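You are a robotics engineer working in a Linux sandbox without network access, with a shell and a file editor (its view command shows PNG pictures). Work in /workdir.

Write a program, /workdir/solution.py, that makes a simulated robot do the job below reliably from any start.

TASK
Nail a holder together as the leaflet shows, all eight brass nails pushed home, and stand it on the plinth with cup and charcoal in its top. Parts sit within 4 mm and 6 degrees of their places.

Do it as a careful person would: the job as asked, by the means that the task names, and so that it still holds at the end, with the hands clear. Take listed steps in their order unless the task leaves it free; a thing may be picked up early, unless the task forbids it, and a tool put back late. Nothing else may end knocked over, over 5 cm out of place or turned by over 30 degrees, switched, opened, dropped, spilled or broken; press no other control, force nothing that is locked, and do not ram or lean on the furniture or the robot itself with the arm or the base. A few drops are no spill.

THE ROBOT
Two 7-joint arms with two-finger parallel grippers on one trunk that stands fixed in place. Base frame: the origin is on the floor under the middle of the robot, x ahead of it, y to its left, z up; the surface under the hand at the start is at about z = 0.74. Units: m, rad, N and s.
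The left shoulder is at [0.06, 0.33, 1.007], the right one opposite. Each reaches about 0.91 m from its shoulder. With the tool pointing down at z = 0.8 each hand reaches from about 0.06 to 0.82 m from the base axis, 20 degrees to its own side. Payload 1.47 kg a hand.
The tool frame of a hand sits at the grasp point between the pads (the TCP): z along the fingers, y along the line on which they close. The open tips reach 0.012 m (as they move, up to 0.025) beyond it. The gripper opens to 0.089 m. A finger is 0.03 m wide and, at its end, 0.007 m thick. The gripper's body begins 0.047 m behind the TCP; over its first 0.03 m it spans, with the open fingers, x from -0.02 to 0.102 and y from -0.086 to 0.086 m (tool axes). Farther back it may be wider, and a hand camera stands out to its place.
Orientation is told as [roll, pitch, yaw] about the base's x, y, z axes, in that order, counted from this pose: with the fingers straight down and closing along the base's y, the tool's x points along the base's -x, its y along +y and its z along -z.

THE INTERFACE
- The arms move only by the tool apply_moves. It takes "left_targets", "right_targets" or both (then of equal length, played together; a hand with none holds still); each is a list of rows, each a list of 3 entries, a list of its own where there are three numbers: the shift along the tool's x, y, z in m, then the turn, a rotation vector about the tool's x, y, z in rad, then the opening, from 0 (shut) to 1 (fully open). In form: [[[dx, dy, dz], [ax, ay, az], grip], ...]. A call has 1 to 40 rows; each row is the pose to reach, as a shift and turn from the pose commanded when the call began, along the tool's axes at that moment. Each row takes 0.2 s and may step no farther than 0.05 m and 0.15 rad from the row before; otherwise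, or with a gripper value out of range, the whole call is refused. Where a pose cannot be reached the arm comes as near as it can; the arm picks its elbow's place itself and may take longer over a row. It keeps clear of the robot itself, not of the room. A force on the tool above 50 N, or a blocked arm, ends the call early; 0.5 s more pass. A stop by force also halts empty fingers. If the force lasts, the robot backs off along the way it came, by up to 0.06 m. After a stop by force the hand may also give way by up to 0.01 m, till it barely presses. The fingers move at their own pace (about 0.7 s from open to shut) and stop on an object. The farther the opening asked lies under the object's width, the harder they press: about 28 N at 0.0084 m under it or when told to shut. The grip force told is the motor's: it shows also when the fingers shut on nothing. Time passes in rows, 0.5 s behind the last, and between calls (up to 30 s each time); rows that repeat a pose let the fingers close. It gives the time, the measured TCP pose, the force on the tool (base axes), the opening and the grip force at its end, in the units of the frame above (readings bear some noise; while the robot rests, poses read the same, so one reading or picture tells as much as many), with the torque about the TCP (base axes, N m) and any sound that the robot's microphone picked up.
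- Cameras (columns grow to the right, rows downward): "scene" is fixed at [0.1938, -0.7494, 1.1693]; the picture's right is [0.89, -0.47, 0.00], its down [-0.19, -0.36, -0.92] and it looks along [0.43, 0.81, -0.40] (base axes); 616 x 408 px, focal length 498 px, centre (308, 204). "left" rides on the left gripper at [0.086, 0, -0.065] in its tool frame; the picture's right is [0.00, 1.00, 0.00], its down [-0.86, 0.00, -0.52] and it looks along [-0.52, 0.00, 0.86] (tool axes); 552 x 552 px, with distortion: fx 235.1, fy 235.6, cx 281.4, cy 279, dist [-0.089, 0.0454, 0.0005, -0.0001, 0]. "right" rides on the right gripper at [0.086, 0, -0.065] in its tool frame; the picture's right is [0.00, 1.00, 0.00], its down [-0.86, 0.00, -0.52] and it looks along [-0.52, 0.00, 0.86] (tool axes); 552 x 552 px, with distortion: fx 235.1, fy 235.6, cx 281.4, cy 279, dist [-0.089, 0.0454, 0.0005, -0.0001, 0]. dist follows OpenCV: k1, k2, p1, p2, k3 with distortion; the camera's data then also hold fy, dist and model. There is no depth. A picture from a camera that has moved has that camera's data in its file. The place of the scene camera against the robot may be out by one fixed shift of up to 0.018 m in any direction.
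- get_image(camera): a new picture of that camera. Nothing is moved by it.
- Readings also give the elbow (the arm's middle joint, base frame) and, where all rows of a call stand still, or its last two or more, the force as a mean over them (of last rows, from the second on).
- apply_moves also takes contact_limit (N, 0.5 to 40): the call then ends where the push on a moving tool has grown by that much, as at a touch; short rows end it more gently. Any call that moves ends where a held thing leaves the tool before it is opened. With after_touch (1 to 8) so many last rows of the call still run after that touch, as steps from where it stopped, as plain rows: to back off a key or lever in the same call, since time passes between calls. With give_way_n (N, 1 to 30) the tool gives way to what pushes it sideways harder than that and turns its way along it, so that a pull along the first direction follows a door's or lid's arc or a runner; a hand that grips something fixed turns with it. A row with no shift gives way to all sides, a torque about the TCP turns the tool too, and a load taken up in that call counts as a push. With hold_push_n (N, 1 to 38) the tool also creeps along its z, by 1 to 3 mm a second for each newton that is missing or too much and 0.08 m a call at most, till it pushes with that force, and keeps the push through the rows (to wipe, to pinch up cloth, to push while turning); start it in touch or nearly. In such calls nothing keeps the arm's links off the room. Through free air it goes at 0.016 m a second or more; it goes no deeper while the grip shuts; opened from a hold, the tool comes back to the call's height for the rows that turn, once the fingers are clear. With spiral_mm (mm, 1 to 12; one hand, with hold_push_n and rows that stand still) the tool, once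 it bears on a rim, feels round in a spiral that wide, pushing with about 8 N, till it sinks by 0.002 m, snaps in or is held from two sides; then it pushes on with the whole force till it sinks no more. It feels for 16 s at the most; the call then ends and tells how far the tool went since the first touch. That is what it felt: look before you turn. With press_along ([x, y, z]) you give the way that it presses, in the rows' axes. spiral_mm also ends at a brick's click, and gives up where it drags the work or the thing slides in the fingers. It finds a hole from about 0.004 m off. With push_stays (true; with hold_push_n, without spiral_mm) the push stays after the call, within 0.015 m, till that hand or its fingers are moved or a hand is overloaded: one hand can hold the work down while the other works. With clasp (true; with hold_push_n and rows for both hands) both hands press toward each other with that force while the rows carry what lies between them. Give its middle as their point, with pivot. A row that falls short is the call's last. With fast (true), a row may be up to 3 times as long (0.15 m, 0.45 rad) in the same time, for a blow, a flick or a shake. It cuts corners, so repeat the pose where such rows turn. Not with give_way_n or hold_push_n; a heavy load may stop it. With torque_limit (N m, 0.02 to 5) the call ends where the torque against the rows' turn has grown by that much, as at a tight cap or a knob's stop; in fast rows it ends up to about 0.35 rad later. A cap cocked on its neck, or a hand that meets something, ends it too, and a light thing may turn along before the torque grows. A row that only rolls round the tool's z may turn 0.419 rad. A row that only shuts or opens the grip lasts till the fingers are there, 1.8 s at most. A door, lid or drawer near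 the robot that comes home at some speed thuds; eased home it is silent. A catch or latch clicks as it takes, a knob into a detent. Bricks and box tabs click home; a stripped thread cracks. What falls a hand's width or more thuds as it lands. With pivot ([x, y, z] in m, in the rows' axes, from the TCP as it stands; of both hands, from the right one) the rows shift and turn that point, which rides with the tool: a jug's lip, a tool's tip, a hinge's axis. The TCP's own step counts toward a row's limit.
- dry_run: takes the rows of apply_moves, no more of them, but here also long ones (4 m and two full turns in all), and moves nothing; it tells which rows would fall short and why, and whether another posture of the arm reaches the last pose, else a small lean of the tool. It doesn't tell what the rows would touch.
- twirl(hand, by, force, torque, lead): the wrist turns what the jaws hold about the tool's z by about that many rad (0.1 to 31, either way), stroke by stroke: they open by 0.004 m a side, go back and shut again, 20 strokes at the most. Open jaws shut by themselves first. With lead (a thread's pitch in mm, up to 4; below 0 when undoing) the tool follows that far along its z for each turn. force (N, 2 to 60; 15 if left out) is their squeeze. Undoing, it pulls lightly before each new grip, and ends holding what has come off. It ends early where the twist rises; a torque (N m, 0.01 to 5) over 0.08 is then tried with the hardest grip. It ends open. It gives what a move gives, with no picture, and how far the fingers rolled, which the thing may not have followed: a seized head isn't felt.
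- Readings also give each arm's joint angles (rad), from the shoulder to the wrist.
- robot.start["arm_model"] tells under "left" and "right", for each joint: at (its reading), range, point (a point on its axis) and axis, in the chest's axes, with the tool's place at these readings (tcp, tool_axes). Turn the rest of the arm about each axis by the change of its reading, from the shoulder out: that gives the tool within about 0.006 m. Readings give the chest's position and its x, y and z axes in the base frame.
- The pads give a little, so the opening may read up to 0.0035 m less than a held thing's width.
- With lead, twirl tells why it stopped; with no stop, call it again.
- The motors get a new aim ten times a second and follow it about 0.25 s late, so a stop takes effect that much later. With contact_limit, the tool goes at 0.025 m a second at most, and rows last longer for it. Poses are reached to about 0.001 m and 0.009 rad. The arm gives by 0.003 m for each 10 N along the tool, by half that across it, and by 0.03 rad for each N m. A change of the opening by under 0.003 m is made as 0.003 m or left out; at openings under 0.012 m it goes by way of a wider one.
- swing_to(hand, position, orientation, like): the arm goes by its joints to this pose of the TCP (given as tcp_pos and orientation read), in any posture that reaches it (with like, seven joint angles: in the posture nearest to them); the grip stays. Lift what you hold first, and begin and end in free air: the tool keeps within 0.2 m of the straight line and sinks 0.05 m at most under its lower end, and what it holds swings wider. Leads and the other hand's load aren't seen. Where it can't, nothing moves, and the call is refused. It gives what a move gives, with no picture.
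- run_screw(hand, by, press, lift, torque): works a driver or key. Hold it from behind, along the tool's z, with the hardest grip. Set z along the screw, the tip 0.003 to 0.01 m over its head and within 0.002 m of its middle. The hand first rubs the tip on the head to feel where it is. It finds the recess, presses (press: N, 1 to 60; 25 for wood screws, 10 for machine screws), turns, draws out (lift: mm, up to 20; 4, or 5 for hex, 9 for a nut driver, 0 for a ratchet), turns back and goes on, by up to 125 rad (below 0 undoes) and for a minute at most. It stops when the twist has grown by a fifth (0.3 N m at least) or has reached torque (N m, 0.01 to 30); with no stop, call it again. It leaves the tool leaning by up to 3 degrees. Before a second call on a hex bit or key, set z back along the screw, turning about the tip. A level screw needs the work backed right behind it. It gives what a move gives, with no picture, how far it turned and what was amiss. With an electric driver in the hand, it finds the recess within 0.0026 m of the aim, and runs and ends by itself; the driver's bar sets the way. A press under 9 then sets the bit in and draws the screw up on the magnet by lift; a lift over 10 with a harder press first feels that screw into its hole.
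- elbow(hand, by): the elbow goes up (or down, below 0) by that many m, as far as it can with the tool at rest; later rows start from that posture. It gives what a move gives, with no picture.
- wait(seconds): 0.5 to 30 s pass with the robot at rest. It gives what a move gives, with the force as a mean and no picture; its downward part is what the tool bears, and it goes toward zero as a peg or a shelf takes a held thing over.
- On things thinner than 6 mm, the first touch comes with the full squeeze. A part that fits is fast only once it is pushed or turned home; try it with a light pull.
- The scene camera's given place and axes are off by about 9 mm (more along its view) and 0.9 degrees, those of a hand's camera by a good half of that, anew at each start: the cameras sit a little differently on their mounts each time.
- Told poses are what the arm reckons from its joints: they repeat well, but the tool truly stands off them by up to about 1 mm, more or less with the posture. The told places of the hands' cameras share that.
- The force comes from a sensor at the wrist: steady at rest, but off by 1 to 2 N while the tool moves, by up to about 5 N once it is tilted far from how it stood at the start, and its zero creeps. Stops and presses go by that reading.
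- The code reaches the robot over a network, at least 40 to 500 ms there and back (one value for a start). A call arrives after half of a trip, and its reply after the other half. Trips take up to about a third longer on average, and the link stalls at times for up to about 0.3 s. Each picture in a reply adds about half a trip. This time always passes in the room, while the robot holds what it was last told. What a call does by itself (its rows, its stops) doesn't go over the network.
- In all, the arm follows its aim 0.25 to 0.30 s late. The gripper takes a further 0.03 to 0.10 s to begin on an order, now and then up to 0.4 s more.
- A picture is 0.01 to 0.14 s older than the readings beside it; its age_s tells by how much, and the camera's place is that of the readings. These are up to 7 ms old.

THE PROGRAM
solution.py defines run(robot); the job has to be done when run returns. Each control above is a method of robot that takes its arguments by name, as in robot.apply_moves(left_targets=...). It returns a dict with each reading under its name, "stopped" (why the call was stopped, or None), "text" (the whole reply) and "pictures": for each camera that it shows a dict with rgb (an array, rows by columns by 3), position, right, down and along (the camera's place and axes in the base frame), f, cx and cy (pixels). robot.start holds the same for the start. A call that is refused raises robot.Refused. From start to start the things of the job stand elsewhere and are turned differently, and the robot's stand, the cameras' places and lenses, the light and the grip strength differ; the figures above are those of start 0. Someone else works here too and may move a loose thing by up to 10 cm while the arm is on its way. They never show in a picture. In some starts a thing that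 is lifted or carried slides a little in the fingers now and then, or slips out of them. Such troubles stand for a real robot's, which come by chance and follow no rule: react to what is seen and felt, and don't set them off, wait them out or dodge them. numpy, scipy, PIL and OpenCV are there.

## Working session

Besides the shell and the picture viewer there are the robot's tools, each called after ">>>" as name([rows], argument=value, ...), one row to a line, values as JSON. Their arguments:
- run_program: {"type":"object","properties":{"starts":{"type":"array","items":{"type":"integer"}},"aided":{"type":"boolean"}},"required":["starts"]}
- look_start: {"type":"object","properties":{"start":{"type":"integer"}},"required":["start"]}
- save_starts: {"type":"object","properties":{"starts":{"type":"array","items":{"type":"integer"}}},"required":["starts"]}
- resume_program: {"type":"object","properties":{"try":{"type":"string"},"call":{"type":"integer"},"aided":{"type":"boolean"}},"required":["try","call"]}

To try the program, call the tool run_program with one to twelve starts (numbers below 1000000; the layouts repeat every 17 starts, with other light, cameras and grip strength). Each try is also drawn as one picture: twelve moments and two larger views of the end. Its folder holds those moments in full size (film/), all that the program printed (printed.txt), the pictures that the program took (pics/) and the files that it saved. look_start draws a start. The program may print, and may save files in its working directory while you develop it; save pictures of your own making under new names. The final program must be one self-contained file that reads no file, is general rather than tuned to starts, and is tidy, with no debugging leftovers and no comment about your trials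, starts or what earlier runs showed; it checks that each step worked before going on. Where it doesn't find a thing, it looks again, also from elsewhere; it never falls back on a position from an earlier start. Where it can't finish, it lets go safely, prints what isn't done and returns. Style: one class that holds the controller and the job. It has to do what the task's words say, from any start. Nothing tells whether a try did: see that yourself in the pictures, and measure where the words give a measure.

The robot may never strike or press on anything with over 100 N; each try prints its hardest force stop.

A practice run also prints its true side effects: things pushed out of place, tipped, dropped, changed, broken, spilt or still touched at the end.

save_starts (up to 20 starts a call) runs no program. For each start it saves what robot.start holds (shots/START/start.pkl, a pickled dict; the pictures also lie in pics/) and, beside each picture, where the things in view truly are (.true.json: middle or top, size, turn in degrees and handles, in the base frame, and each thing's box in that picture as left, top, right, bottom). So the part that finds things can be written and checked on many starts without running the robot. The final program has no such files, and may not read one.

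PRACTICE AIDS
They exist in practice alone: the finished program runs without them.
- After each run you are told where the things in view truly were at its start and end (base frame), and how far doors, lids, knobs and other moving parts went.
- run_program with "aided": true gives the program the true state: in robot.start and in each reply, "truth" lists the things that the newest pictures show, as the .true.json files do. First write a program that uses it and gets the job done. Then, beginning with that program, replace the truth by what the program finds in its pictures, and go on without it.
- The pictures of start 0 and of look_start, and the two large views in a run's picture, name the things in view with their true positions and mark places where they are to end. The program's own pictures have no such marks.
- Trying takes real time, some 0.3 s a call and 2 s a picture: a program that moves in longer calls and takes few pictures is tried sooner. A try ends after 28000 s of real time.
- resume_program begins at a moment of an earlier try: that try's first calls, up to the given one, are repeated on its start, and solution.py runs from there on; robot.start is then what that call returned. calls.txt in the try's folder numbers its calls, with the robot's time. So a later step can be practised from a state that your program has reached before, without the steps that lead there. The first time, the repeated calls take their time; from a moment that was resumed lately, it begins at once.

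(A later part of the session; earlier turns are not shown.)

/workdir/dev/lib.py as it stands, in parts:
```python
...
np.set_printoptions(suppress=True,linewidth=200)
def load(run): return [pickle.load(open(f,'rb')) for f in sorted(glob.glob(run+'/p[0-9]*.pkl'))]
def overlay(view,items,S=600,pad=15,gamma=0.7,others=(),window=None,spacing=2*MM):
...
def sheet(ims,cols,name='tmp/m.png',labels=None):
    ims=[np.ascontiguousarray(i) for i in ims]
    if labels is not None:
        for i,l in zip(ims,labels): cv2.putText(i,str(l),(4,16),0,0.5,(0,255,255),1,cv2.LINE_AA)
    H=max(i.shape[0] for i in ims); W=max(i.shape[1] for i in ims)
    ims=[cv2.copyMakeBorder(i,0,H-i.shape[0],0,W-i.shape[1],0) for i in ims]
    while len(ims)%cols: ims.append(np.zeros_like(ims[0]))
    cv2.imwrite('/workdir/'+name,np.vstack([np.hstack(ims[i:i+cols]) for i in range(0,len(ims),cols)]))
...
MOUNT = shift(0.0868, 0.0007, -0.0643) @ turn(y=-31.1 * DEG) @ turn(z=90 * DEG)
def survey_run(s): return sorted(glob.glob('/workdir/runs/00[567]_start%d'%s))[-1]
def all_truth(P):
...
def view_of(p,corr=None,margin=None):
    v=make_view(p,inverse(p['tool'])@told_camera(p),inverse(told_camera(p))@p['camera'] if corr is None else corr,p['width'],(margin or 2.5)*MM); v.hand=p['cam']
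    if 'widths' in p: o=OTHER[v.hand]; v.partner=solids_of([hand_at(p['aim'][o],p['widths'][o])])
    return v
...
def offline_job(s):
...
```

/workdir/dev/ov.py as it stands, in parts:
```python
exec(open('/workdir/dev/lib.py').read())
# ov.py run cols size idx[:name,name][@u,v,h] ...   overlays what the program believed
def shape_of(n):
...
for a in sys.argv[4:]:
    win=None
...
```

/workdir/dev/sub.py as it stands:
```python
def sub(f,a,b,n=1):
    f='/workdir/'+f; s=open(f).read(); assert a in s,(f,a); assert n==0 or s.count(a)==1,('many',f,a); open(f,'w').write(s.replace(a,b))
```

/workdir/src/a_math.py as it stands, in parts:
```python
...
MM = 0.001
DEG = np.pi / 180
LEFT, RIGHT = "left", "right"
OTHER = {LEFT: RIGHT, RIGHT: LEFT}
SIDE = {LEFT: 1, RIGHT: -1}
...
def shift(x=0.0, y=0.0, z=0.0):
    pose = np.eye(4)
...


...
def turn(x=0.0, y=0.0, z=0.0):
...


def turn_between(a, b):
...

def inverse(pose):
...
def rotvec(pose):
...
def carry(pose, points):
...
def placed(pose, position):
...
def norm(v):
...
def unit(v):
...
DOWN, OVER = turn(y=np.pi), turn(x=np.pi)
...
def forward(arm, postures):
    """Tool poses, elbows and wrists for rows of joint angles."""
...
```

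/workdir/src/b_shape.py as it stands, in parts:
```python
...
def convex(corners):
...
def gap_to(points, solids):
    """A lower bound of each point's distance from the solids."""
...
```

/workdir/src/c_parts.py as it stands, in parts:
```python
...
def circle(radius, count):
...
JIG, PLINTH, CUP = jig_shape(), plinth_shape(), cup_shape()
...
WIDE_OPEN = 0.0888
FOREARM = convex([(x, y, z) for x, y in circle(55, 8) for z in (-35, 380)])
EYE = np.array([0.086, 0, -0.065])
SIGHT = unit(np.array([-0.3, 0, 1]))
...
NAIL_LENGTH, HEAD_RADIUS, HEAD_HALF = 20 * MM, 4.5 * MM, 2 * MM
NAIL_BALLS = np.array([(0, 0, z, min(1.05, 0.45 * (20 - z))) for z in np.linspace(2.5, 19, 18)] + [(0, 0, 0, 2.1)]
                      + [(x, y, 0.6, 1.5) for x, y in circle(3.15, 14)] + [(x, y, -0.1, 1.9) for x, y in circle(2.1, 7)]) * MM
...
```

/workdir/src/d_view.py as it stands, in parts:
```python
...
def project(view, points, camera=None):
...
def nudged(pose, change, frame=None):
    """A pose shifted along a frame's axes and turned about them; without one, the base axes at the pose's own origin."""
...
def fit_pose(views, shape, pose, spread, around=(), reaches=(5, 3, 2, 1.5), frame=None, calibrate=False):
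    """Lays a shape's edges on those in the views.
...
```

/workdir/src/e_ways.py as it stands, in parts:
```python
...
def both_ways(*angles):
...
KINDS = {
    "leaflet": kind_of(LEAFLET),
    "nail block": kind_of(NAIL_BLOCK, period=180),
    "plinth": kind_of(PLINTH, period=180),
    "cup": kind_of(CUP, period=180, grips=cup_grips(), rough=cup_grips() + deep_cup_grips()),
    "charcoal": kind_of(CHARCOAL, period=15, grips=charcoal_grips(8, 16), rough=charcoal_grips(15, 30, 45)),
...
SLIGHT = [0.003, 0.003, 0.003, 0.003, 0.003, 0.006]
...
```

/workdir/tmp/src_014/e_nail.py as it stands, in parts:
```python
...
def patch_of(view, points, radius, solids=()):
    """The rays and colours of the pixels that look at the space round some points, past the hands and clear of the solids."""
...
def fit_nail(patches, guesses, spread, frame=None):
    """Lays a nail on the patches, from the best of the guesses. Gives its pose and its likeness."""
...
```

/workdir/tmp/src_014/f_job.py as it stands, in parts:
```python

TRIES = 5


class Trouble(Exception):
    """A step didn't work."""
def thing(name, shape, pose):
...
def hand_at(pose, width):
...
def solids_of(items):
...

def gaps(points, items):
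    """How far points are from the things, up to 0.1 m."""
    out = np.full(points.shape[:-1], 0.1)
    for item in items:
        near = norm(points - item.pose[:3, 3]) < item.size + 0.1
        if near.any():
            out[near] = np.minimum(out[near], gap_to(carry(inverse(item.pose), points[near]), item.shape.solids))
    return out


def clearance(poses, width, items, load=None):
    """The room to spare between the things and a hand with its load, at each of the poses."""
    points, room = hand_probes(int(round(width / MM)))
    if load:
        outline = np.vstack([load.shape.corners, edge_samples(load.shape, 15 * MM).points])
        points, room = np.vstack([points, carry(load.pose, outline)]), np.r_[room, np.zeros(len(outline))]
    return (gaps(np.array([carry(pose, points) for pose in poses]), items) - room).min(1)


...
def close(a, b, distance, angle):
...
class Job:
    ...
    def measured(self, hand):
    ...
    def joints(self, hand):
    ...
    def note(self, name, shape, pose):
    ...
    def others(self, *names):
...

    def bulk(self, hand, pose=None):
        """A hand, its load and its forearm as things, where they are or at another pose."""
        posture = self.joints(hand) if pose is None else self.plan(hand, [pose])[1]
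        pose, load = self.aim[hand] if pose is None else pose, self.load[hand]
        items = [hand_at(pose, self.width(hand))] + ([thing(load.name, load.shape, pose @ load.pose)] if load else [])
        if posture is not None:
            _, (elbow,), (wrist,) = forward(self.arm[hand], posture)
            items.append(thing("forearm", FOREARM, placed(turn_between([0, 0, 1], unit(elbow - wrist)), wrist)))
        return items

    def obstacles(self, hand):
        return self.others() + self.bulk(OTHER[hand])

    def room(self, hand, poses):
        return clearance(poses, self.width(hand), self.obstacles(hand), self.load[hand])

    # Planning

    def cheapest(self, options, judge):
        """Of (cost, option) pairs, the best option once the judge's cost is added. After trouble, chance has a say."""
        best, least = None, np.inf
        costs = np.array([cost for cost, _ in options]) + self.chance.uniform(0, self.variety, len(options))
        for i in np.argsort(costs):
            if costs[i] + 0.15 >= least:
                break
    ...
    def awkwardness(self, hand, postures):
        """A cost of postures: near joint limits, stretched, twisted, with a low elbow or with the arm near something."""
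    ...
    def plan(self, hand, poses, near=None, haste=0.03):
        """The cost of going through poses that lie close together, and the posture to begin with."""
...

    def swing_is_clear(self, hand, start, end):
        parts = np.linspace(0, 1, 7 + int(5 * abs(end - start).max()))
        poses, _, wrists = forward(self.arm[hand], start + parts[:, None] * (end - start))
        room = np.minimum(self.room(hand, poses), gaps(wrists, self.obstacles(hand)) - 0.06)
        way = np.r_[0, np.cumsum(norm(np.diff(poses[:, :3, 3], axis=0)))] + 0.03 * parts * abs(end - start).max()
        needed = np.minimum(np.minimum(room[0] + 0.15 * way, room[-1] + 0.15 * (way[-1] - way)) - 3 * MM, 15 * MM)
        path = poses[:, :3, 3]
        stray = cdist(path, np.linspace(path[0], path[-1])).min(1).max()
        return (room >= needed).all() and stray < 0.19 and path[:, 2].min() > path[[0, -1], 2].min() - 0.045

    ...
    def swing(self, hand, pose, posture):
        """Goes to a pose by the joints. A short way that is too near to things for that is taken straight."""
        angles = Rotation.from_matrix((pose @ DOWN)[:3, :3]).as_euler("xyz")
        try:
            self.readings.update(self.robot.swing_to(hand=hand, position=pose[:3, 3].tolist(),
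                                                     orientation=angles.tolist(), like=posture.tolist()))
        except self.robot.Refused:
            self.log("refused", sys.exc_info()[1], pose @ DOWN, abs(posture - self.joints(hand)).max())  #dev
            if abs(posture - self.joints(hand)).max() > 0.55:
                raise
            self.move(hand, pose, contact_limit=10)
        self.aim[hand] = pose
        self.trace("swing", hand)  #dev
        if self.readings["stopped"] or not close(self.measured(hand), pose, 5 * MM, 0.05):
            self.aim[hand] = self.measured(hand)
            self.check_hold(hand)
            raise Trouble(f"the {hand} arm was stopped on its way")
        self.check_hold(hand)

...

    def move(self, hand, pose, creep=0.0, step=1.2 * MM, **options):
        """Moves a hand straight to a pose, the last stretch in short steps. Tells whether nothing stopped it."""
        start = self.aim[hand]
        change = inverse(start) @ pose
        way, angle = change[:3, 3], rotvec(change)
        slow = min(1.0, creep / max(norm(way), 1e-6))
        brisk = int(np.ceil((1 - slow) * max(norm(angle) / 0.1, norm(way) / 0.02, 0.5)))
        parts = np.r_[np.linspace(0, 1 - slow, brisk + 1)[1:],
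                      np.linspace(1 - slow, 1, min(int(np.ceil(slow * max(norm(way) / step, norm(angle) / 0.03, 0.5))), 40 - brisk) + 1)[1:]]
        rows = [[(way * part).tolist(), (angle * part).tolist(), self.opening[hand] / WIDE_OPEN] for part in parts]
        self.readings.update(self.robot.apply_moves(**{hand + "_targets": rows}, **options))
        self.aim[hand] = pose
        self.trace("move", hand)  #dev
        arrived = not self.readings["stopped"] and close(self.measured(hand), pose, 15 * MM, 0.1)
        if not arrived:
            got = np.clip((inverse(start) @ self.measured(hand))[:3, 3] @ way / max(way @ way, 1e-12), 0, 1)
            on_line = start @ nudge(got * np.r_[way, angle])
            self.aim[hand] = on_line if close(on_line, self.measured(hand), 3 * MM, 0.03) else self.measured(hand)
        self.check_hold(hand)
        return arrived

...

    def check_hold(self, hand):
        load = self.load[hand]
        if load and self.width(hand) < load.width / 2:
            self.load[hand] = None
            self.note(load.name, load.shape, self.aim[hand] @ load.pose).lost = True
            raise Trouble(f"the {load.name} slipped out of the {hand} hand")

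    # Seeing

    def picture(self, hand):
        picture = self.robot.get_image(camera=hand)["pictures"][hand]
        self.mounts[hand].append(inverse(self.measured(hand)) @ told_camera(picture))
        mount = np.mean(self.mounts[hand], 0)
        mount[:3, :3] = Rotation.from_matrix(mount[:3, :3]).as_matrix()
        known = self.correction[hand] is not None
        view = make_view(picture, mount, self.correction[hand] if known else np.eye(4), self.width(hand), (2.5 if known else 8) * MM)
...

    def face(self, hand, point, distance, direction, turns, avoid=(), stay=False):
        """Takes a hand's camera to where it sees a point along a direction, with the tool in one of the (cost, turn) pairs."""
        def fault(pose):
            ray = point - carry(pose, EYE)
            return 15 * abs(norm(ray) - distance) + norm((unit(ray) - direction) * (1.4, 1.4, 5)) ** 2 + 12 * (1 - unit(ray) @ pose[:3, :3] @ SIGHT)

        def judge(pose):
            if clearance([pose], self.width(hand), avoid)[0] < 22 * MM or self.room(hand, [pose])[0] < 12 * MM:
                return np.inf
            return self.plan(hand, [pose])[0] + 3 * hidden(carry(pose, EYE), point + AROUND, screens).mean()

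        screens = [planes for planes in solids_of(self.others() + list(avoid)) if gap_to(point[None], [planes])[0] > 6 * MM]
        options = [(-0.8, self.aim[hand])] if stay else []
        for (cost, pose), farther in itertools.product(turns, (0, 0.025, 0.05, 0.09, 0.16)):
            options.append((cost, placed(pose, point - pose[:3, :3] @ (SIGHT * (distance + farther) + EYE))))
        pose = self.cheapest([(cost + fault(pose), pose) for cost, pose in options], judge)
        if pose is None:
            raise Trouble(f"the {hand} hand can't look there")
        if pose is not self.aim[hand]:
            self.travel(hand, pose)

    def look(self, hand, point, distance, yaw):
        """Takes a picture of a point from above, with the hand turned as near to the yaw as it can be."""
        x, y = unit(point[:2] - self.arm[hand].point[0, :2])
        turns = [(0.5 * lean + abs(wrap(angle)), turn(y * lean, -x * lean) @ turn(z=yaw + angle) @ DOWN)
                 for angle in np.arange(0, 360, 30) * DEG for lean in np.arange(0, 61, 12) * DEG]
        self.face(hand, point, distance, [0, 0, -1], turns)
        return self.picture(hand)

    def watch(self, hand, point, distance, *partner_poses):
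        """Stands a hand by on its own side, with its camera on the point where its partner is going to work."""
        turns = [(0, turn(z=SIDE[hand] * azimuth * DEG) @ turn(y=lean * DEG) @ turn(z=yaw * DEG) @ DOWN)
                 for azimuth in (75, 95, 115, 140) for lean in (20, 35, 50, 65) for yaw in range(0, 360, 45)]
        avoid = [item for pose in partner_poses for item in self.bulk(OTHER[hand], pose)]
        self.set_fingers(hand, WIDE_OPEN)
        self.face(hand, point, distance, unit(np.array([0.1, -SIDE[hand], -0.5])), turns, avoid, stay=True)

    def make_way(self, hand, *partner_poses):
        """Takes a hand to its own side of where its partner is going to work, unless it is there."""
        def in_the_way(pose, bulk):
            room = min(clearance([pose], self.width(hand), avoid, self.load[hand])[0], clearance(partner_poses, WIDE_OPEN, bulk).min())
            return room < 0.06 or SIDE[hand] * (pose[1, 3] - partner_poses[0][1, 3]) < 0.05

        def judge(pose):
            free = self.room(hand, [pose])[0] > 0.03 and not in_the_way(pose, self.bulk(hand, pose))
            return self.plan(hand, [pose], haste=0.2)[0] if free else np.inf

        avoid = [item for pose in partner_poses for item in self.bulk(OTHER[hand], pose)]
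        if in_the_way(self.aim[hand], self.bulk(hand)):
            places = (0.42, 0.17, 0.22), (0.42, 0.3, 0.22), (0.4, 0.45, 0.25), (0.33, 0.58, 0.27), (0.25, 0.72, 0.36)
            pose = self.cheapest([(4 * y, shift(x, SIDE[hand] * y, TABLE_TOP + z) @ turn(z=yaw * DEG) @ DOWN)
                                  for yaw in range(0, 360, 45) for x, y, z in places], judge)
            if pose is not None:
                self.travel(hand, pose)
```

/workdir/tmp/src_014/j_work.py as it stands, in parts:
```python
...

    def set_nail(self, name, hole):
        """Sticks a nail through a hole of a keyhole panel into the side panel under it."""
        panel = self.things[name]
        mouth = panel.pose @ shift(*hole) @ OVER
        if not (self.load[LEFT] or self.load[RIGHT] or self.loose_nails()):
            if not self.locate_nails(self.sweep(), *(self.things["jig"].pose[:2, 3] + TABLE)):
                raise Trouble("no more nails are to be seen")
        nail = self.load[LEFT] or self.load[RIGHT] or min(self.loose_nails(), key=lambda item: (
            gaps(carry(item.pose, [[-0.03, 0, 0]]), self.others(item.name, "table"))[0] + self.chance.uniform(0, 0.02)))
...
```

```bash
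cd /workdir && cat > tmp/ed1.py <<'EOF'
exec(open('/workdir/dev/sub.py').read())
F='src/f_job.py'
def between(f,a,b,new):
    s=open(f).read(); i=s.index(a); j=s.index(b,i) if b else len(s); open(f,'w').write(s[:i]+new+s[j:])
sub(F,'TRIES = 5\n','TRIES = 5\nAIR = 25 * MM\n')
between(F,'def gaps(','def clearance(','''def gaps(points, items):
    """How far points are from the things, up to 0.15 m."""
    out = np.full(points.shape[:-1], 0.15)
    for item in items:
        near = norm(points - item.pose[:3, 3]) < item.size + 0.15
        if near.any():
            out[near] = np.minimum(out[near], gap_to(carry(inverse(item.pose), points[near]), item.shape.solids))
    return out


''')
between(F,'    def bulk(','    # Planning','''    def bulk(self, hand, pose=None):
        """A hand, its load and its arm as things, where they are or at another pose."""
        posture = self.joints(hand) if pose is None else self.plan(hand, [pose])[1]
        pose, load = self.aim[hand] if pose is None else pose, self.load[hand]
        items = [hand_at(pose, self.width(hand))] + ([thing(load.name, load.shape, pose @ load.pose)] if load else [])
        if posture is not None:
            _, (elbow,), (wrist,) = forward(self.arm[hand], posture)
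            items += [thing("arm", LIMB, placed(turn_between([0, 0, 1], unit(elbow - end)), end)) for end in (wrist, self.arm[hand].point[0])]
        return items

    def room(self, hand, poses):
        """The room round a hand and its load at each pose. The other arm counts as thicker than it is."""
        width, load = self.width(hand), self.load[hand]
        return np.minimum(clearance(poses, width, self.others(), load), clearance(poses, width, self.bulk(OTHER[hand]), load) - 15 * MM)

''')
between(F,'    def swing_is_clear(','    def move(','''    def swing_is_clear(self, hand, needed, start, end):
        parts = np.linspace(0, 1, 7 + int(8 * abs(end - start).max()))
        poses, elbows, wrists = forward(self.arm[hand], start + parts[:, None] * (end - start))
        path, forearm = poses[:, :3, 3], np.linspace(wrists, elbows, 4)
        return (cdist(path, np.linspace(path[0], path[-1])).min(1).max() < 0.19 and path[:, 2].min() > path[[0, -1], 2].min() - 0.045
                and gaps(forearm, self.others() + self.bulk(OTHER[hand])).min() > 0.06 and self.room(hand, poses).min() > needed)

    def routes(self, hand, goal):
        """Lists of postures that lead clear of everything to the goal, the short ones first."""
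        arm, start = self.arm[hand], self.joints(hand)
        needed = min(AIR, *self.room(hand, forward(arm, [start, goal])[0])) - 6 * MM
        clear, middle = functools.partial(self.swing_is_clear, hand, needed), (start + goal) / 2

        def raised(posture, up, back):
            pose = forward(arm, posture)[0][0]
            cost, found = self.plan(hand, [shift(*(unit(arm.point[0, :2] - pose[:2, 3]) * back), up) @ pose], posture, 2)
            return found if cost < np.inf else posture

        def detours():
            yield []
            for ends in ([middle], [start], [goal], [start, goal], [start, middle, goal]):
                for up, back in ((0.05, 0), (0.06, 0.04), (0.12, 0.04), (0.12, 0.12), (0.2, 0.1), (0.22, 0.22)):
                    yield [raised(posture, up, back) for posture in ends]
            for _ in range(150):
                yield [raised(posture, *self.chance.uniform((0.03, -0.05), (0.2, 0.15))) + self.chance.normal(0, scatter, 7)
                       for posture, scatter in ((start, 0.1), (middle, 0.35), (goal, 0.1))]

        for stops in detours():
            if stops:
                poses = forward(arm, stops)[0]
                if self.awkwardness(hand, np.array(stops)).max() > 12 or self.room(hand, poses).min() < AIR or poses[:, 0, 3].min() < 0.25:
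                    continue
            if all(map(clear, [start] + stops, stops + [goal])):
                yield stops + [goal]

    def above(self, hand, pose, least):
        """The lowest pose over a pose where the hand and its load are clear of the things."""
        poses = [shift(z=rise) @ pose for rise in np.arange(least, 0.16, 0.005)]
        free = clearance(poses, self.width(hand), self.others(), self.load[hand]) > 12 * MM
        return poses[free.argmax() if free.any() else -1]

    def airy(self, hand, pose):
        """The nearest pose in free air that a straight and clear way joins to a pose."""
        if self.room(hand, [pose])[0] > AIR:
            return pose
        up, back, home = np.array([0, 0, 1]), -pose[:3, 2], unit(self.arm[hand].point[0] - pose[:3, 3])
        options = []
        for direction in (up, back, up + back, up + home, back + home, home, up + (0, SIDE[hand], 0)):
            poses = [shift(*unit(direction) * far) @ pose for far in np.arange(0, 0.2, 0.005)]
            room = self.room(hand, poses)
            loss = np.minimum(np.maximum.accumulate(room), 10 * MM) - room
            cost = np.arange(len(room)) / 10 + np.maximum.accumulate(np.maximum(loss, 0)) / MM + np.maximum(AIR + 3 * MM - room, 0) / MM / 3
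            options.append((cost.min(), poses[cost.argmin()]))
        found = min(options, key=lambda option: option[0] + 99 * (self.plan(hand, [option[1], pose])[0] == np.inf))
        return found[1]

    # Moving

    def swing(self, hand, pose, posture):
        """Goes to a pose by the joints."""
        angles = Rotation.from_matrix((pose @ DOWN)[:3, :3]).as_euler("xyz")
        self.readings.update(self.robot.swing_to(hand=hand, position=pose[:3, 3].tolist(),
                                                 orientation=angles.tolist(), like=posture.tolist()))
        self.aim[hand] = pose
        self.trace("swing", hand)  #dev
        if self.readings["stopped"] or not close(self.measured(hand), pose, 5 * MM, 0.05):
            self.readings.update(self.robot.wait(seconds=1))
            self.aim[hand] = self.measured(hand)
            self.trace("wait", hand)  #dev
            self.check_holds()
            raise Trouble(f"the {hand} arm was stopped on its way")
        self.check_holds()

    def withdraw(self, hand):
        pose = self.airy(hand, self.aim[hand])
        if pose is not self.aim[hand]:
            self.move(hand, pose)

    def travel(self, hand, pose, *onward):
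        """Takes a hand through free air to a pose, in a posture that also suits the poses onward."""
        self.withdraw(hand)
        gate = self.airy(hand, pose)
        cost, posture = self.plan(hand, [gate, pose, *onward])
        if cost == np.inf:
            raise Trouble(f"a pose is out of the {hand} arm's reach")
        routes = self.routes(hand, posture)
        for _ in range(10):
            route, before = next(routes, None), self.joints(hand)
            if route is None:
                break
            try:
                for stop in route[:-1]:
                    self.swing(hand, forward(self.arm[hand], stop)[0][0], stop)
                stop = posture  #dev
                self.swing(hand, gate, posture)
                return gate is pose or self.move(hand, pose)
            except self.robot.Refused:
                self.log("refused", sys.exc_info()[1], forward(self.arm[hand], stop)[0][0] @ DOWN, self.room(hand, [self.aim[hand], forward(self.arm[hand], stop)[0][0]]) / MM)  #dev
                if abs(self.joints(hand) - before).max() > 0.05:
                    routes = self.routes(hand, posture)
        raise Trouble(f"the {hand} arm finds no free way")

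''')
sub(F,'''        self.check_hold(hand)
        return arrived''','''        self.check_holds()
        return arrived''')
between(F,'    def check_hold(','    # Seeing','''    def check_holds(self):
        for hand, load in self.load.items():
            if load and self.width(hand) < load.width - min(load.width / 2, 4 * MM):
                self.load[hand] = None
                if not self.load[OTHER[hand]]:
                    self.note(load.name, load.shape, self.aim[hand] @ load.pose).lost = True
                raise Trouble(f"the {load.name} slipped out of the {hand} hand")

''')
between(F,'    def watch(','    def make_way(','')
sub(F,'''    def face(self, hand, point, distance, direction, turns, avoid=(), stay=False):
        """Takes a hand's camera to where it sees a point along a direction, with the tool in one of the (cost, turn) pairs."""''','''    def look(self, hand, point, distance, yaw):
        """Takes a picture of a point from above, with the hand turned as near to the yaw as it can be."""''')
sub(F,'(unit(ray) - direction)','(unit(ray) + (0, 0, 1))')
sub(F,'if clearance([pose], self.width(hand), avoid)[0] < 22 * MM or self.room(hand, [pose])[0] < 12 * MM:','if self.room(hand, [pose])[0] < 12 * MM:')
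between(F,'        screens = [planes','    def make_way(','''        screens = [planes for planes in solids_of(self.others()) if gap_to(point[None], [planes])[0] > 6 * MM]
        (x, y), options = unit(point[:2] - self.arm[hand].point[0, :2]), []
        for angle, lean, farther in itertools.product(np.arange(-180, 180, 30) * DEG, np.arange(0, 61, 12) * DEG, (0, 0.025, 0.05, 0.09, 0.16)):
            pose = turn(y * lean, -x * lean) @ turn(z=yaw + angle) @ DOWN
            pose = placed(pose, point - pose[:3, :3] @ (SIGHT * (distance + farther) + EYE))
            options.append((0.5 * lean + abs(angle) + fault(pose), pose))
        pose = self.cheapest(options, judge)
        if pose is None:
            raise Trouble(f"the {hand} hand can't look there")
        self.travel(hand, pose)
        return self.picture(hand)

''')
sub(F,'return room < 0.06 or','return room < 0.08 or')
sub(F,'self.room(hand, [pose])[0] > 0.03 and','self.room(hand, [pose])[0] > AIR and')
sub('src/c_parts.py','FOREARM = convex([(x, y, z) for x, y in circle(55, 8) for z in (-35, 380)])','LIMB = convex([(x, y, z) for x, y in circle(55, 8) for z in (-35, 360)])')
EOF
python3 tmp/ed1.py && cat >> dev/sub.py <<'EOF'

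def between(f,a,b,new):
    s=open(f).read(); i=s.index(a); j=s.index(b,i) if b else len(s); open(f,'w').write(s[:i]+new+s[j:])
EOF
python3 - <<'EOF'
exec(open('/workdir/dev/lib.py').read())
j=offline_job(0); a=j.arm[LEFT]; print(norm(a.point[3]-a.point[0]),norm(a.point[4]-a.point[3]), carry(inverse(a.tool),a.point[4]))
EOF
grep -h "w 8[01]" runs/014_start9/log.txt | head -8 | cut -c1-160; grep -h "left the tool" runs/01*/log.txt | cut -c1-260
```

```text
0.29768407750499515 0.35113486013211503 [ 0.06582648  0.03800539 -0.24676518]
#66 146s   . move l <[557 471.2 775.9] [0.1 0.2 169.8]> e [0.2 -0.1 -0.1] F [0.3 0.3 1.2] w 81.6 21.5
#67 149s   . move l <[556.5 470.9 816.1] [0.1 0.1 169.8]> e [-0.3 -0.4 0.1] F [0.2 0.2 -0.3] w 81.6 21.9
#70 157s   . swing l <[560.9 301.8 895.5] [-0.1 1.5 174.7]> e [0.2 1.1 -0.8] F [0.2 0.2 0] w 81.6 21.8 q [0 0.2 0.1 2.1 -0 0.9 -0]
#71 159s   . swing l <[509 146.1 873.8] [0.1 3.5 179.7]> e [0.1 0.8 -0.7] F [0.2 0.3 -0.1] w 81.6 21.3 q [0.2 0.1 0.2 2.2 -0.1 0.8 0.4]
#74 162s   . move l <[508.9 145 869.5] [-0.1 3.5 179.7]> e [-0.1 -0.2 -0] F [0.2 0.4 0.1] w 81.6 21.5
#75 165s   . move l <[509.3 145.1 844.2] [0.1 3.7 179.8]> e [0.3 -0.1 1.2] F [-1.3 1.1 3.5] w 81.6 22.3
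#227 474s   . move l <[508.4 145.2 824.8] [-0.5 -0.2 -179.9]> e [0.7 0.2 -0.1] F [0.3 0.3 0.5] w 80.8 19.3
#228 478s   . move l <[507.9 145.3 915.2] [-0.4 -0.2 -179.8]> e [0.2 0.3 0.3] F [0.4 0.1 -1.1] w 80.8 19.2
#199 438s   . swing r <[454.9 50.4 862.1] [8.2 17.9 -25.5]> e [11.9 162.1 -35.5] F [4.1 -3.3 1.4] w 0 20.2 q [0.7 0.4 -0 1.9 0.4 0.9 -2.3] stopped (right hand): the held thing left the tool; the commanded pose is now the measured one
#33 86s   . swing r <[483.2 -25.5 934.1] [-0.1 -0.2 -70]> e [-61.7 -143.1 32.5] F [-0.3 0.3 0] w 88.7 0.1 q [0.6 0.2 0.1 1.9 -0 1.1 -1.3] stopped (left hand): the held thing left the tool; the commanded pose is now the measured one
```

```bash
cd /workdir && cat > dev/t_hole.py <<'EOF'
exec(open('/workdir/dev/lib.py').read())
ims=[];lab=[]
for run in sorted(glob.glob('/workdir/runs/'+sys.argv[1])):
    for f in sorted(glob.glob(run+'/p[0-9]*.pkl')):
        p=pickle.load(open(f,'rb')); h=p['cam']
        if not p['load'][h] or 'set_nail' not in p['name']: continue
        v=view_of(p); pose=v.tool@p['load'][h][1]; fr=placed(v.tool,carry(pose,[0,0,NAIL_LENGTH]))
        patches=[patch_of(v,carry(pose,NAIL_BALLS[:,:3]),8*MM)]
        G=[nudged(pose,[x*MM,0,0,0,t*DEG,0],fr) for x in both_ways(2,4,6,8) for t in both_ways(12,24)]
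        q,a=fit_nail(patches,G,[0.01,0.002,0,0.05,0.2,0],fr)
        d=inverse(fr)@q@inverse(pose)@fr
        c=carry(q,[0,0,0.01]); im=overlay(v,[],200,window=[*project(v,c),32],gamma=0.8)
        for z in (0,0.02):
            u=(project(v,carry(q,[0,0,z]))-project(v,c)+32)*200/64; cv2.line(im,(int(u[0])+30,int(u[1])),(int(u[0])+45,int(u[1])),(255,255,0))
        ims.append(im); lab.append('%s %s %.2f'%(run.split('start')[-1],f[-7:-4],a))
        print(lab[-1],(d[:3,3]/MM).round(1),(rotvec(d)/DEG).round(1),round(p['width']/MM,1))
sheet(ims[:32],8,labels=lab)
EOF
python3 dev/t_hole.py '014_*'
```

```text
10 031 0.80 [-2.6  0.2 -0.1] [-0.2 -2.9  0. ] 8.8
10 037 0.80 [-1.2 -0.1 -0. ] [ 0.1 -3.7  0. ] 8.8
10 039 0.78 [-0.7 -0.1  0. ] [-0.  -2.7  0. ] 8.8
10 041 0.77 [-1.6 -0.2  0. ] [ 0.9 -4.3  0. ] 8.8
10 049 0.85 [-0.8 -0.3  0. ] [ 0.9 -4.4  0. ] 8.8
10 055 0.90 [-3.9 -0.   0.5] [ 1.  -7.2 -0.1] 8.8
10 057 0.87 [-1.9 -0.2  0. ] [ 0.5 -5.1  0. ] 8.8
10 059 0.85 [-2.1 -0.3  0. ] [ 0.4 -5.  -0. ] 8.8
13 032 0.63 [-2.8 -0.  -0. ] [ 0.4 -6.3  0. ] 8.8
13 034 0.59 [-2.3 -0.   0.3] [ 0.9 -7.7  0. ] 8.8
4 031 0.71 [-3.6  0.5  0.2] [-1.3 -8.7  0.1] 8.8
4 037 0.68 [-8.6  0.1 -0.7] [  0.1 -30.4  -0. ] 4.4
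4 039 0.76 [-10.8   0.8  -1.9] [  0.4 -30.1  -0. ] 4.4
4 045 0.86 [-1.1 -0.1  0. ] [ 0.1 -4.8 -0. ] 8.8
4 051 0.88 [-2.4  0.1  0. ] [ 0.1 -5.  -0. ] 8.8
7 031 0.84 [-1.9 -0.   0.4] [ 0.4 -6.5 -0. ] 8.7
7 037 0.86 [0.  0.3 0.1] [-0.  -3.4 -0. ] 8.7
9 031 0.87 [-1.6  0.2 -0. ] [-0.8 -4.1 -0. ] 8.8
9 037 0.84 [-2.4  0.2  0.3] [-0.3 -7.3  0. ] 8.8
9 043 0.87 [-1.1  0.2 -0. ] [-0.6 -3.1 -0. ] 8.8
9 049 0.93 [-2.7  0.2  0.3] [-0.2 -7.8  0. ] 8.8
```

View /workdir/tmp/m.png

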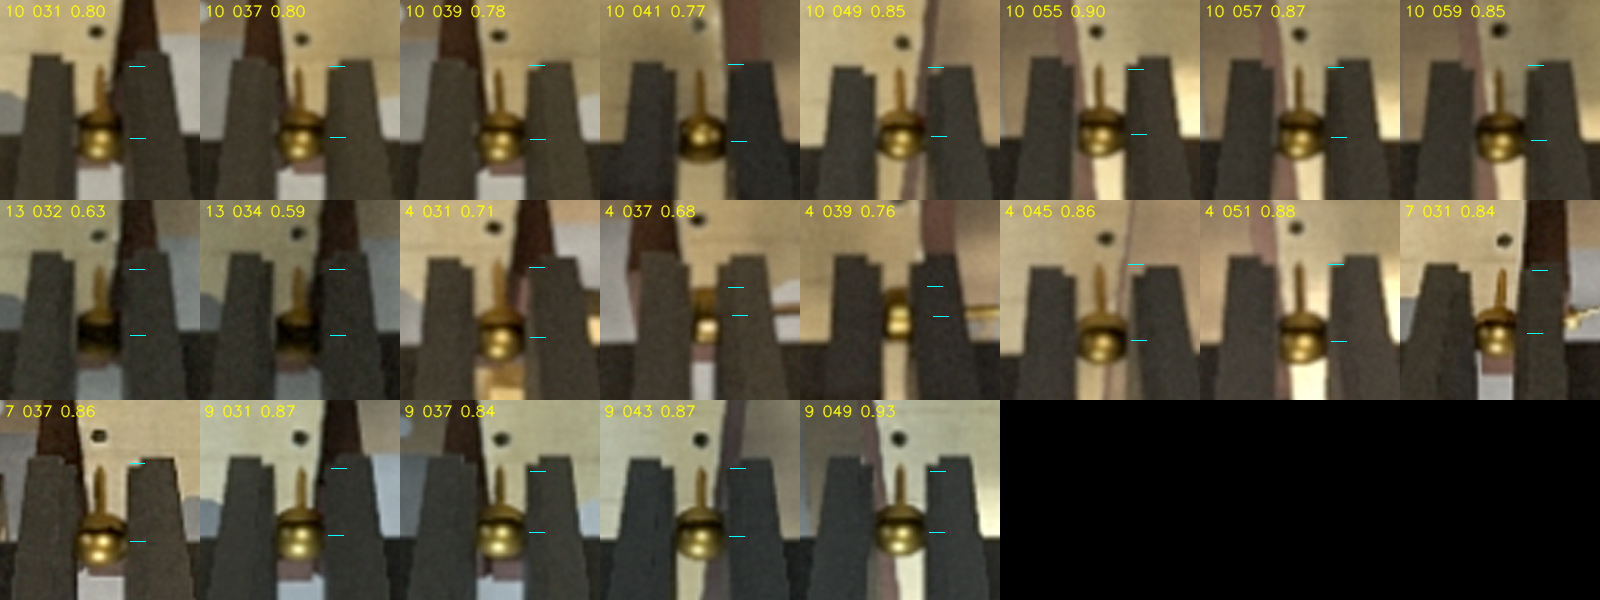

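```bash
cd /workdir && cat > dev/t_hole2.py <<'EOF'
exec(open('/workdir/dev/lib.py').read())
D=[]
for run in sorted(glob.glob('/workdir/runs/'+sys.argv[1])):
    for f in sorted(glob.glob(run+'/p[0-9]*.pkl')):
        p=pickle.load(open(f,'rb')); h=p['cam']
        if not p.get('load') or not p['load'][h] or 'set_nail' not in p['name'] or p['width']<0.008 or not p['truth']: continue
        v=view_of(p); pose=v.tool@p['load'][h][1]; J=p['things']['jig']
        sol=solids_of([thing(n,KINDS[n.rstrip(' 12')].shape,q) for n,q in p['things'].items() if 'panel' in n or n=='trough'])
        js,ja,_=fit_pose([v],JIG,J,SLIGHT,sol,(10,7,5,3,2,1.5))
        Jt=shift(np.round((J[0,3]-0.0333)/0.05)*0.05+0.0333,np.round((J[1,3]-0.0202)/0.05)*0.05+0.0202,0.74)
        T=[t for t in p['truth'] if 'dome' in t['name'] and norm(t['centre']-pose[:3,3])<0.02]
        if T: D.append((run.split('runs/')[-1]+f[-8:-4],v,pose,carry(js@inverse(Jt),T[0]['centre']),T[0]['tilt'],ja))
def test(label,spread,zref=9,show=False):
    E=[]
    for name,v,pose,c,tilt,ja in D:
        d=(c-carry(pose,[0,0,9*MM]))@v.tool[:3,:3]; pose=pose@shift(z=d[2]); fr=placed(v.tool,carry(pose,[0,0,NAIL_LENGTH]))
        patches=[patch_of(v,carry(pose,NAIL_BALLS[:,:3]),8*MM)]
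        q,a=fit_nail(patches,[nudged(pose,[x*MM,0,0,0,0,0],fr) for x in both_ways(2,4)],spread,fr)
        e=(carry(q,[0,0,zref*MM])-c-pose[:3,2]*(zref-9)*MM)@v.tool[:3,:3]/MM; E.append([*e[:2],a])
        if show: print(name,'true-nom',(d/MM).round(1),'err',e.round(1),tilt,'%.2f %.2f'%(a,ja))
    E=np.array(E); print(label,'mean',E.mean(0).round(2),'sd',E.std(0).round(2))
if __name__=='__main__':
    test('tight',[0.01,0.002,0,0.02,0,0],20,True); test('free tip',[0.01,0.002,0,0.02,0.2,0],20); test('free head',[0.01,0.002,0,0.02,0.2,0],0)
EOF
python3 dev/t_hole2.py '01[34]_*'
```

```text
013_start0p031 true-nom [-0.7  0.4 -1.1] err [ 1.5 -0.3  0. ] 4 0.81 0.79
013_start0p037 true-nom [ 1.4  0.4 -3.8] err [ 0.7 -0.2  0. ] 4 0.78 0.77
013_start0p043 true-nom [-0.5  0.  -0.1] err [0.8 0.  0. ] 4 0.83 0.68
013_start0p050 true-nom [-0.4  0.6 -0.3] err [ 0.6 -0.4  0. ] 3 0.88 0.69
013_start7p031 true-nom [-0.5 -0.1 -0.7] err [1.  0.6 0. ] 4 0.85 0.79
014_start10p031 true-nom [ 0.7 -0.1 -2.6] err [0.1 0.2 0. ] 4 0.79 0.77
014_start10p037 true-nom [-0.  -0.5 -0.9] err [ 0.9  0.4 -0. ] 4 0.79 0.71
014_start10p039 true-nom [-2.9 -0.2  1.7] err [ 1.4  0.1 -0. ] 4 0.78 0.71
014_start10p041 true-nom [-7.8  0.1  7.2] err [ 0.6 -0.1 -0. ] 3 0.82 0.76
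014_start10p049 true-nom [ 0.1 -0.5  0.6] err [-0.   0.3  0. ] 4 0.85 0.67
014_start10p055 true-nom [ 0.4 -0.3 -1.9] err [0.5 0.3 0. ] 3 0.88 0.66
014_start10p057 true-nom [-1.5 -0.1  1.4] err [-0.  -0.1 -0. ] 3 0.87 0.63
014_start10p059 true-nom [-7.2 -0.2  6.7] err [ 0.2  0.  -0. ] 4 0.88 0.66
014_start13p032 true-nom [ 0.1  0.3 -2.4] err [ 1.6 -0.2  0. ] 4 0.65 0.76
014_start13p034 true-nom [-2.6  0.2  3. ] err [ 0.3 -0.2 -0. ] 4 0.55 0.76
014_start4p031 true-nom [ 0.  -0.  -0.1] err [-0.3  0.3  0. ] 4 0.69 0.75
014_start4p045 true-nom [0.2 0.2 0.4] err [-0.2 -0.2  0. ] 4 0.86 0.67
014_start4p051 true-nom [ 0.5  0.  -1.6] err [ 0.3 -0.   0. ] 4 0.86 0.64
014_start7p031 true-nom [0.1 0.7 0. ] err [ 0.5 -0.5 -0. ] 4 0.84 0.80
014_start7p037 true-nom [-0.6  0.   0.6] err [ 1.2  0.3 -0. ] 4 0.84 0.79
014_start9p031 true-nom [ 0.3  0.6 -1.3] err [ 0.6 -0.5 -0. ] 4 0.86 0.81
014_start9p037 true-nom [ 0.   0.2 -0.9] err [ 1.1 -0.1 -0. ] 4 0.83 0.78
014_start9p043 true-nom [ 0.8  0.2 -1.4] err [ 0.3 -0.1  0. ] 4 0.86 0.73
014_start9p049 true-nom [-0.4  0.3  0.2] err [ 0.4 -0.2  0. ] 3 0.91 0.74
tight mean [ 0.58 -0.02  0.82] sd [0.51 0.29 0.08]
free tip mean [-0.99 -0.03  0.82] sd [0.75 0.3  0.08]
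free head mean [ 0.67 -0.02  0.82] sd [0.47 0.32 0.08]
```

```bash
cd /workdir && cat > tmp/t.py <<'EOF'
import sys; sys.argv=['','01[34]_*']; __name__='x'
exec(open('/workdir/dev/t_hole2.py').read())
def model(taper,last,rings):
    return np.array([(0, 0, z, min(1.05, taper * (20 - z))) for z in np.linspace(2.5, last, 18)]+[(x,y,z,r) for R,z,r,n in rings for x,y in circle(R,n)])*MM
for lab,m in (('old',model(.45,19,[(0,0,2.1,1),(3.15,.6,1.5,14),(2.1,-.1,1.9,7)])),
  ('blunt',model(1.5,19.2,[(0,0,2.1,1),(3.15,.6,1.5,14),(2.1,-.1,1.9,7)])),
  ('blunt fat',model(1.5,19.2,[(0,0,2.4,1),(3.15,.6,1.5,14),(2.7,-.4,1.9,10)])),
  ('blunt fat2',model(1.5,19.2,[(0,0,2.6,1),(2.5,-.3,2.2,14)])),
  ('blunt cyl',model(1.5,19.2,[(0,0,2.6,1),(3.3,.8,1.3,14),(3.1,-.9,1.5,14)])),
  ):
    NAIL_BALLS=m; print(lab)
    test(' tight',[0.01,0.002,0,0.02,0,0],20); test(' free tip',[0.01,0.002,0,0.02,0.2,0],20)
EOF
python3 tmp/t.py; python3 dev/ov.py 014_start9 4 380 34@r16 35@r10 36@r10 49@l14
```

```text
old
 tight mean [ 0.58 -0.02  0.82] sd [0.51 0.29 0.08]
 free tip mean [-0.99 -0.03  0.82] sd [0.75 0.3  0.08]
blunt
 tight mean [ 0.56 -0.02  0.81] sd [0.51 0.29 0.08]
 free tip mean [-1.47 -0.03  0.82] sd [1.06 0.3  0.08]
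blunt fat
 tight mean [ 1.17 -0.01  0.8 ] sd [0.53 0.29 0.08]
 free tip mean [-0.47 -0.01  0.81] sd [1.66 0.29 0.08]
blunt fat2
 tight mean [ 1.49 -0.01  0.8 ] sd [0.53 0.29 0.08]
 free tip mean [-0.51 -0.02  0.81] sd [1.66 0.29 0.08]
blunt cyl
 tight mean [ 1.37 -0.    0.8 ] sd [0.55 0.29 0.07]
 free tip mean [ 0.16 -0.    0.8 ] sd [1.9  0.29 0.07]
```

View /workdir/tmp/m.png

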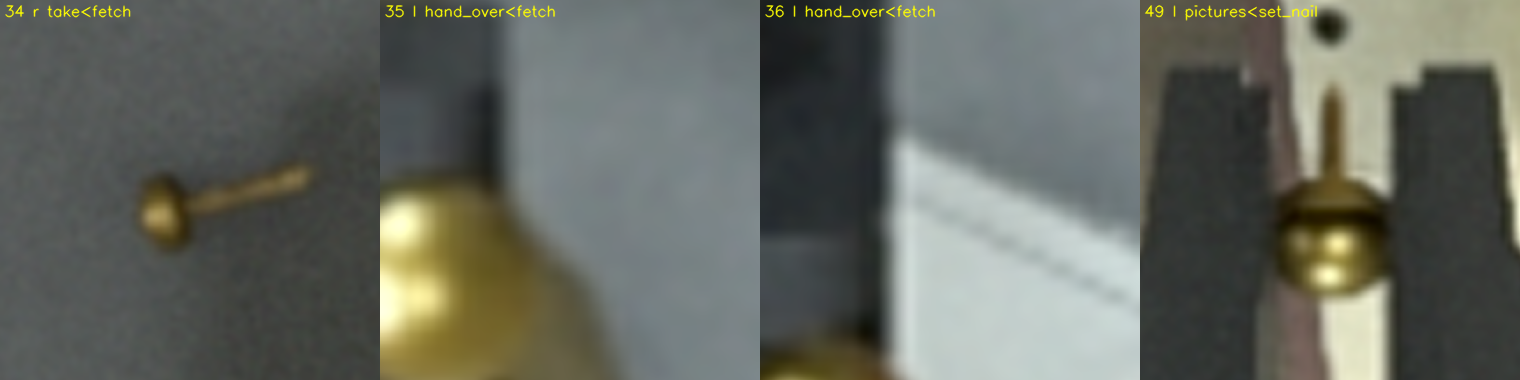

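```bash
cd /workdir && cat > tmp/t.py <<'EOF'
import sys; sys.argv=['','01[34]_*']; __name__='x'
exec(open('/workdir/dev/t_hole2.py').read())
def model(taper,last,rings):
    return np.array([(0, 0, z, min(1.05, taper * (20 - z))) for z in np.linspace(2.5, last, 18)]+[(x,y,z,r) for R,z,r,n in rings for x,y in circle(R,n)])*MM
for lab,m in (('back',model(.45,19,[(0,-.5,2.1,1),(3.15,.1,1.5,14),(2.1,-.6,1.9,7)])),
  ('back2',model(.45,19,[(0,-.5,2.1,1),(3.15,-.2,1.4,14),(2.1,-.5,1.9,7)])),
  ('back3',model(.35,19,[(0,-.8,2.3,1),(3.0,-.2,1.6,14),(2.1,-.7,2.1,7)])),
  ):
    NAIL_BALLS=m; print(lab)
    test(' tight',[0.01,0.002,0,0.02,0,0],20); test(' free tip',[0.01,0.002,0,0.02,0.2,0],20)
EOF
python3 tmp/t.py
```

```text
back
 tight mean [ 1.05 -0.02  0.81] sd [0.52 0.29 0.08]
 free tip mean [-0.69 -0.02  0.82] sd [0.82 0.29 0.08]
back2
 tight mean [ 1.21 -0.02  0.81] sd [0.52 0.29 0.08]
 free tip mean [-0.81 -0.02  0.82] sd [0.92 0.29 0.08]
back3
 tight mean [ 1.42 -0.01  0.81] sd [0.51 0.28 0.08]
 free tip mean [-0.42 -0.02  0.82] sd [0.93 0.29 0.08]
```

```bash
cd /workdir && cat > tmp/t.py <<'EOF'
import sys; sys.argv=['','01[34]_*']; __name__='x'
exec(open('/workdir/dev/t_hole2.py').read())
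def model(taper,last,rings):
    return np.array([(0, 0, z, min(1.05, taper * (20 - z))) for z in np.linspace(2.5, last, 18)]+[(x,y,z,r) for R,z,r,n in rings for x,y in circle(R,n)])*MM
for lab,m in (('fw',model(.3,19,[(0,0.2,2.1,1),(3.15,1.1,1.5,14),(2.1,.3,1.9,7)])),
  ('fw2',model(.3,19,[(0,0,2.1,1),(3.6,1.3,1.0,18),(2.1,0.2,1.9,7)])),
  ('fw3',model(.25,19,[(0,0.5,2.5,1),(3.3,1.1,1.4,14),(2.1,.4,1.9,7)])),
  ):
    NAIL_BALLS=m; print(lab)
    test(' tight',[0.01,0.002,0,0.02,0,0],20); test(' free tip',[0.01,0.002,0,0.02,0.2,0],20)
EOF
python3 tmp/t.py
```

```text
fw
 tight mean [ 0.16 -0.02  0.82] sd [0.5  0.29 0.08]
 free tip mean [-0.78 -0.03  0.82] sd [0.63 0.29 0.08]
fw2
 tight mean [ 0.21 -0.02  0.82] sd [0.5  0.29 0.08]
 free tip mean [-0.68 -0.03  0.83] sd [0.67 0.29 0.08]
fw3
 tight mean [ 0.14 -0.02  0.82] sd [0.5  0.29 0.08]
 free tip mean [-0.68 -0.03  0.82] sd [0.63 0.29 0.08]
```

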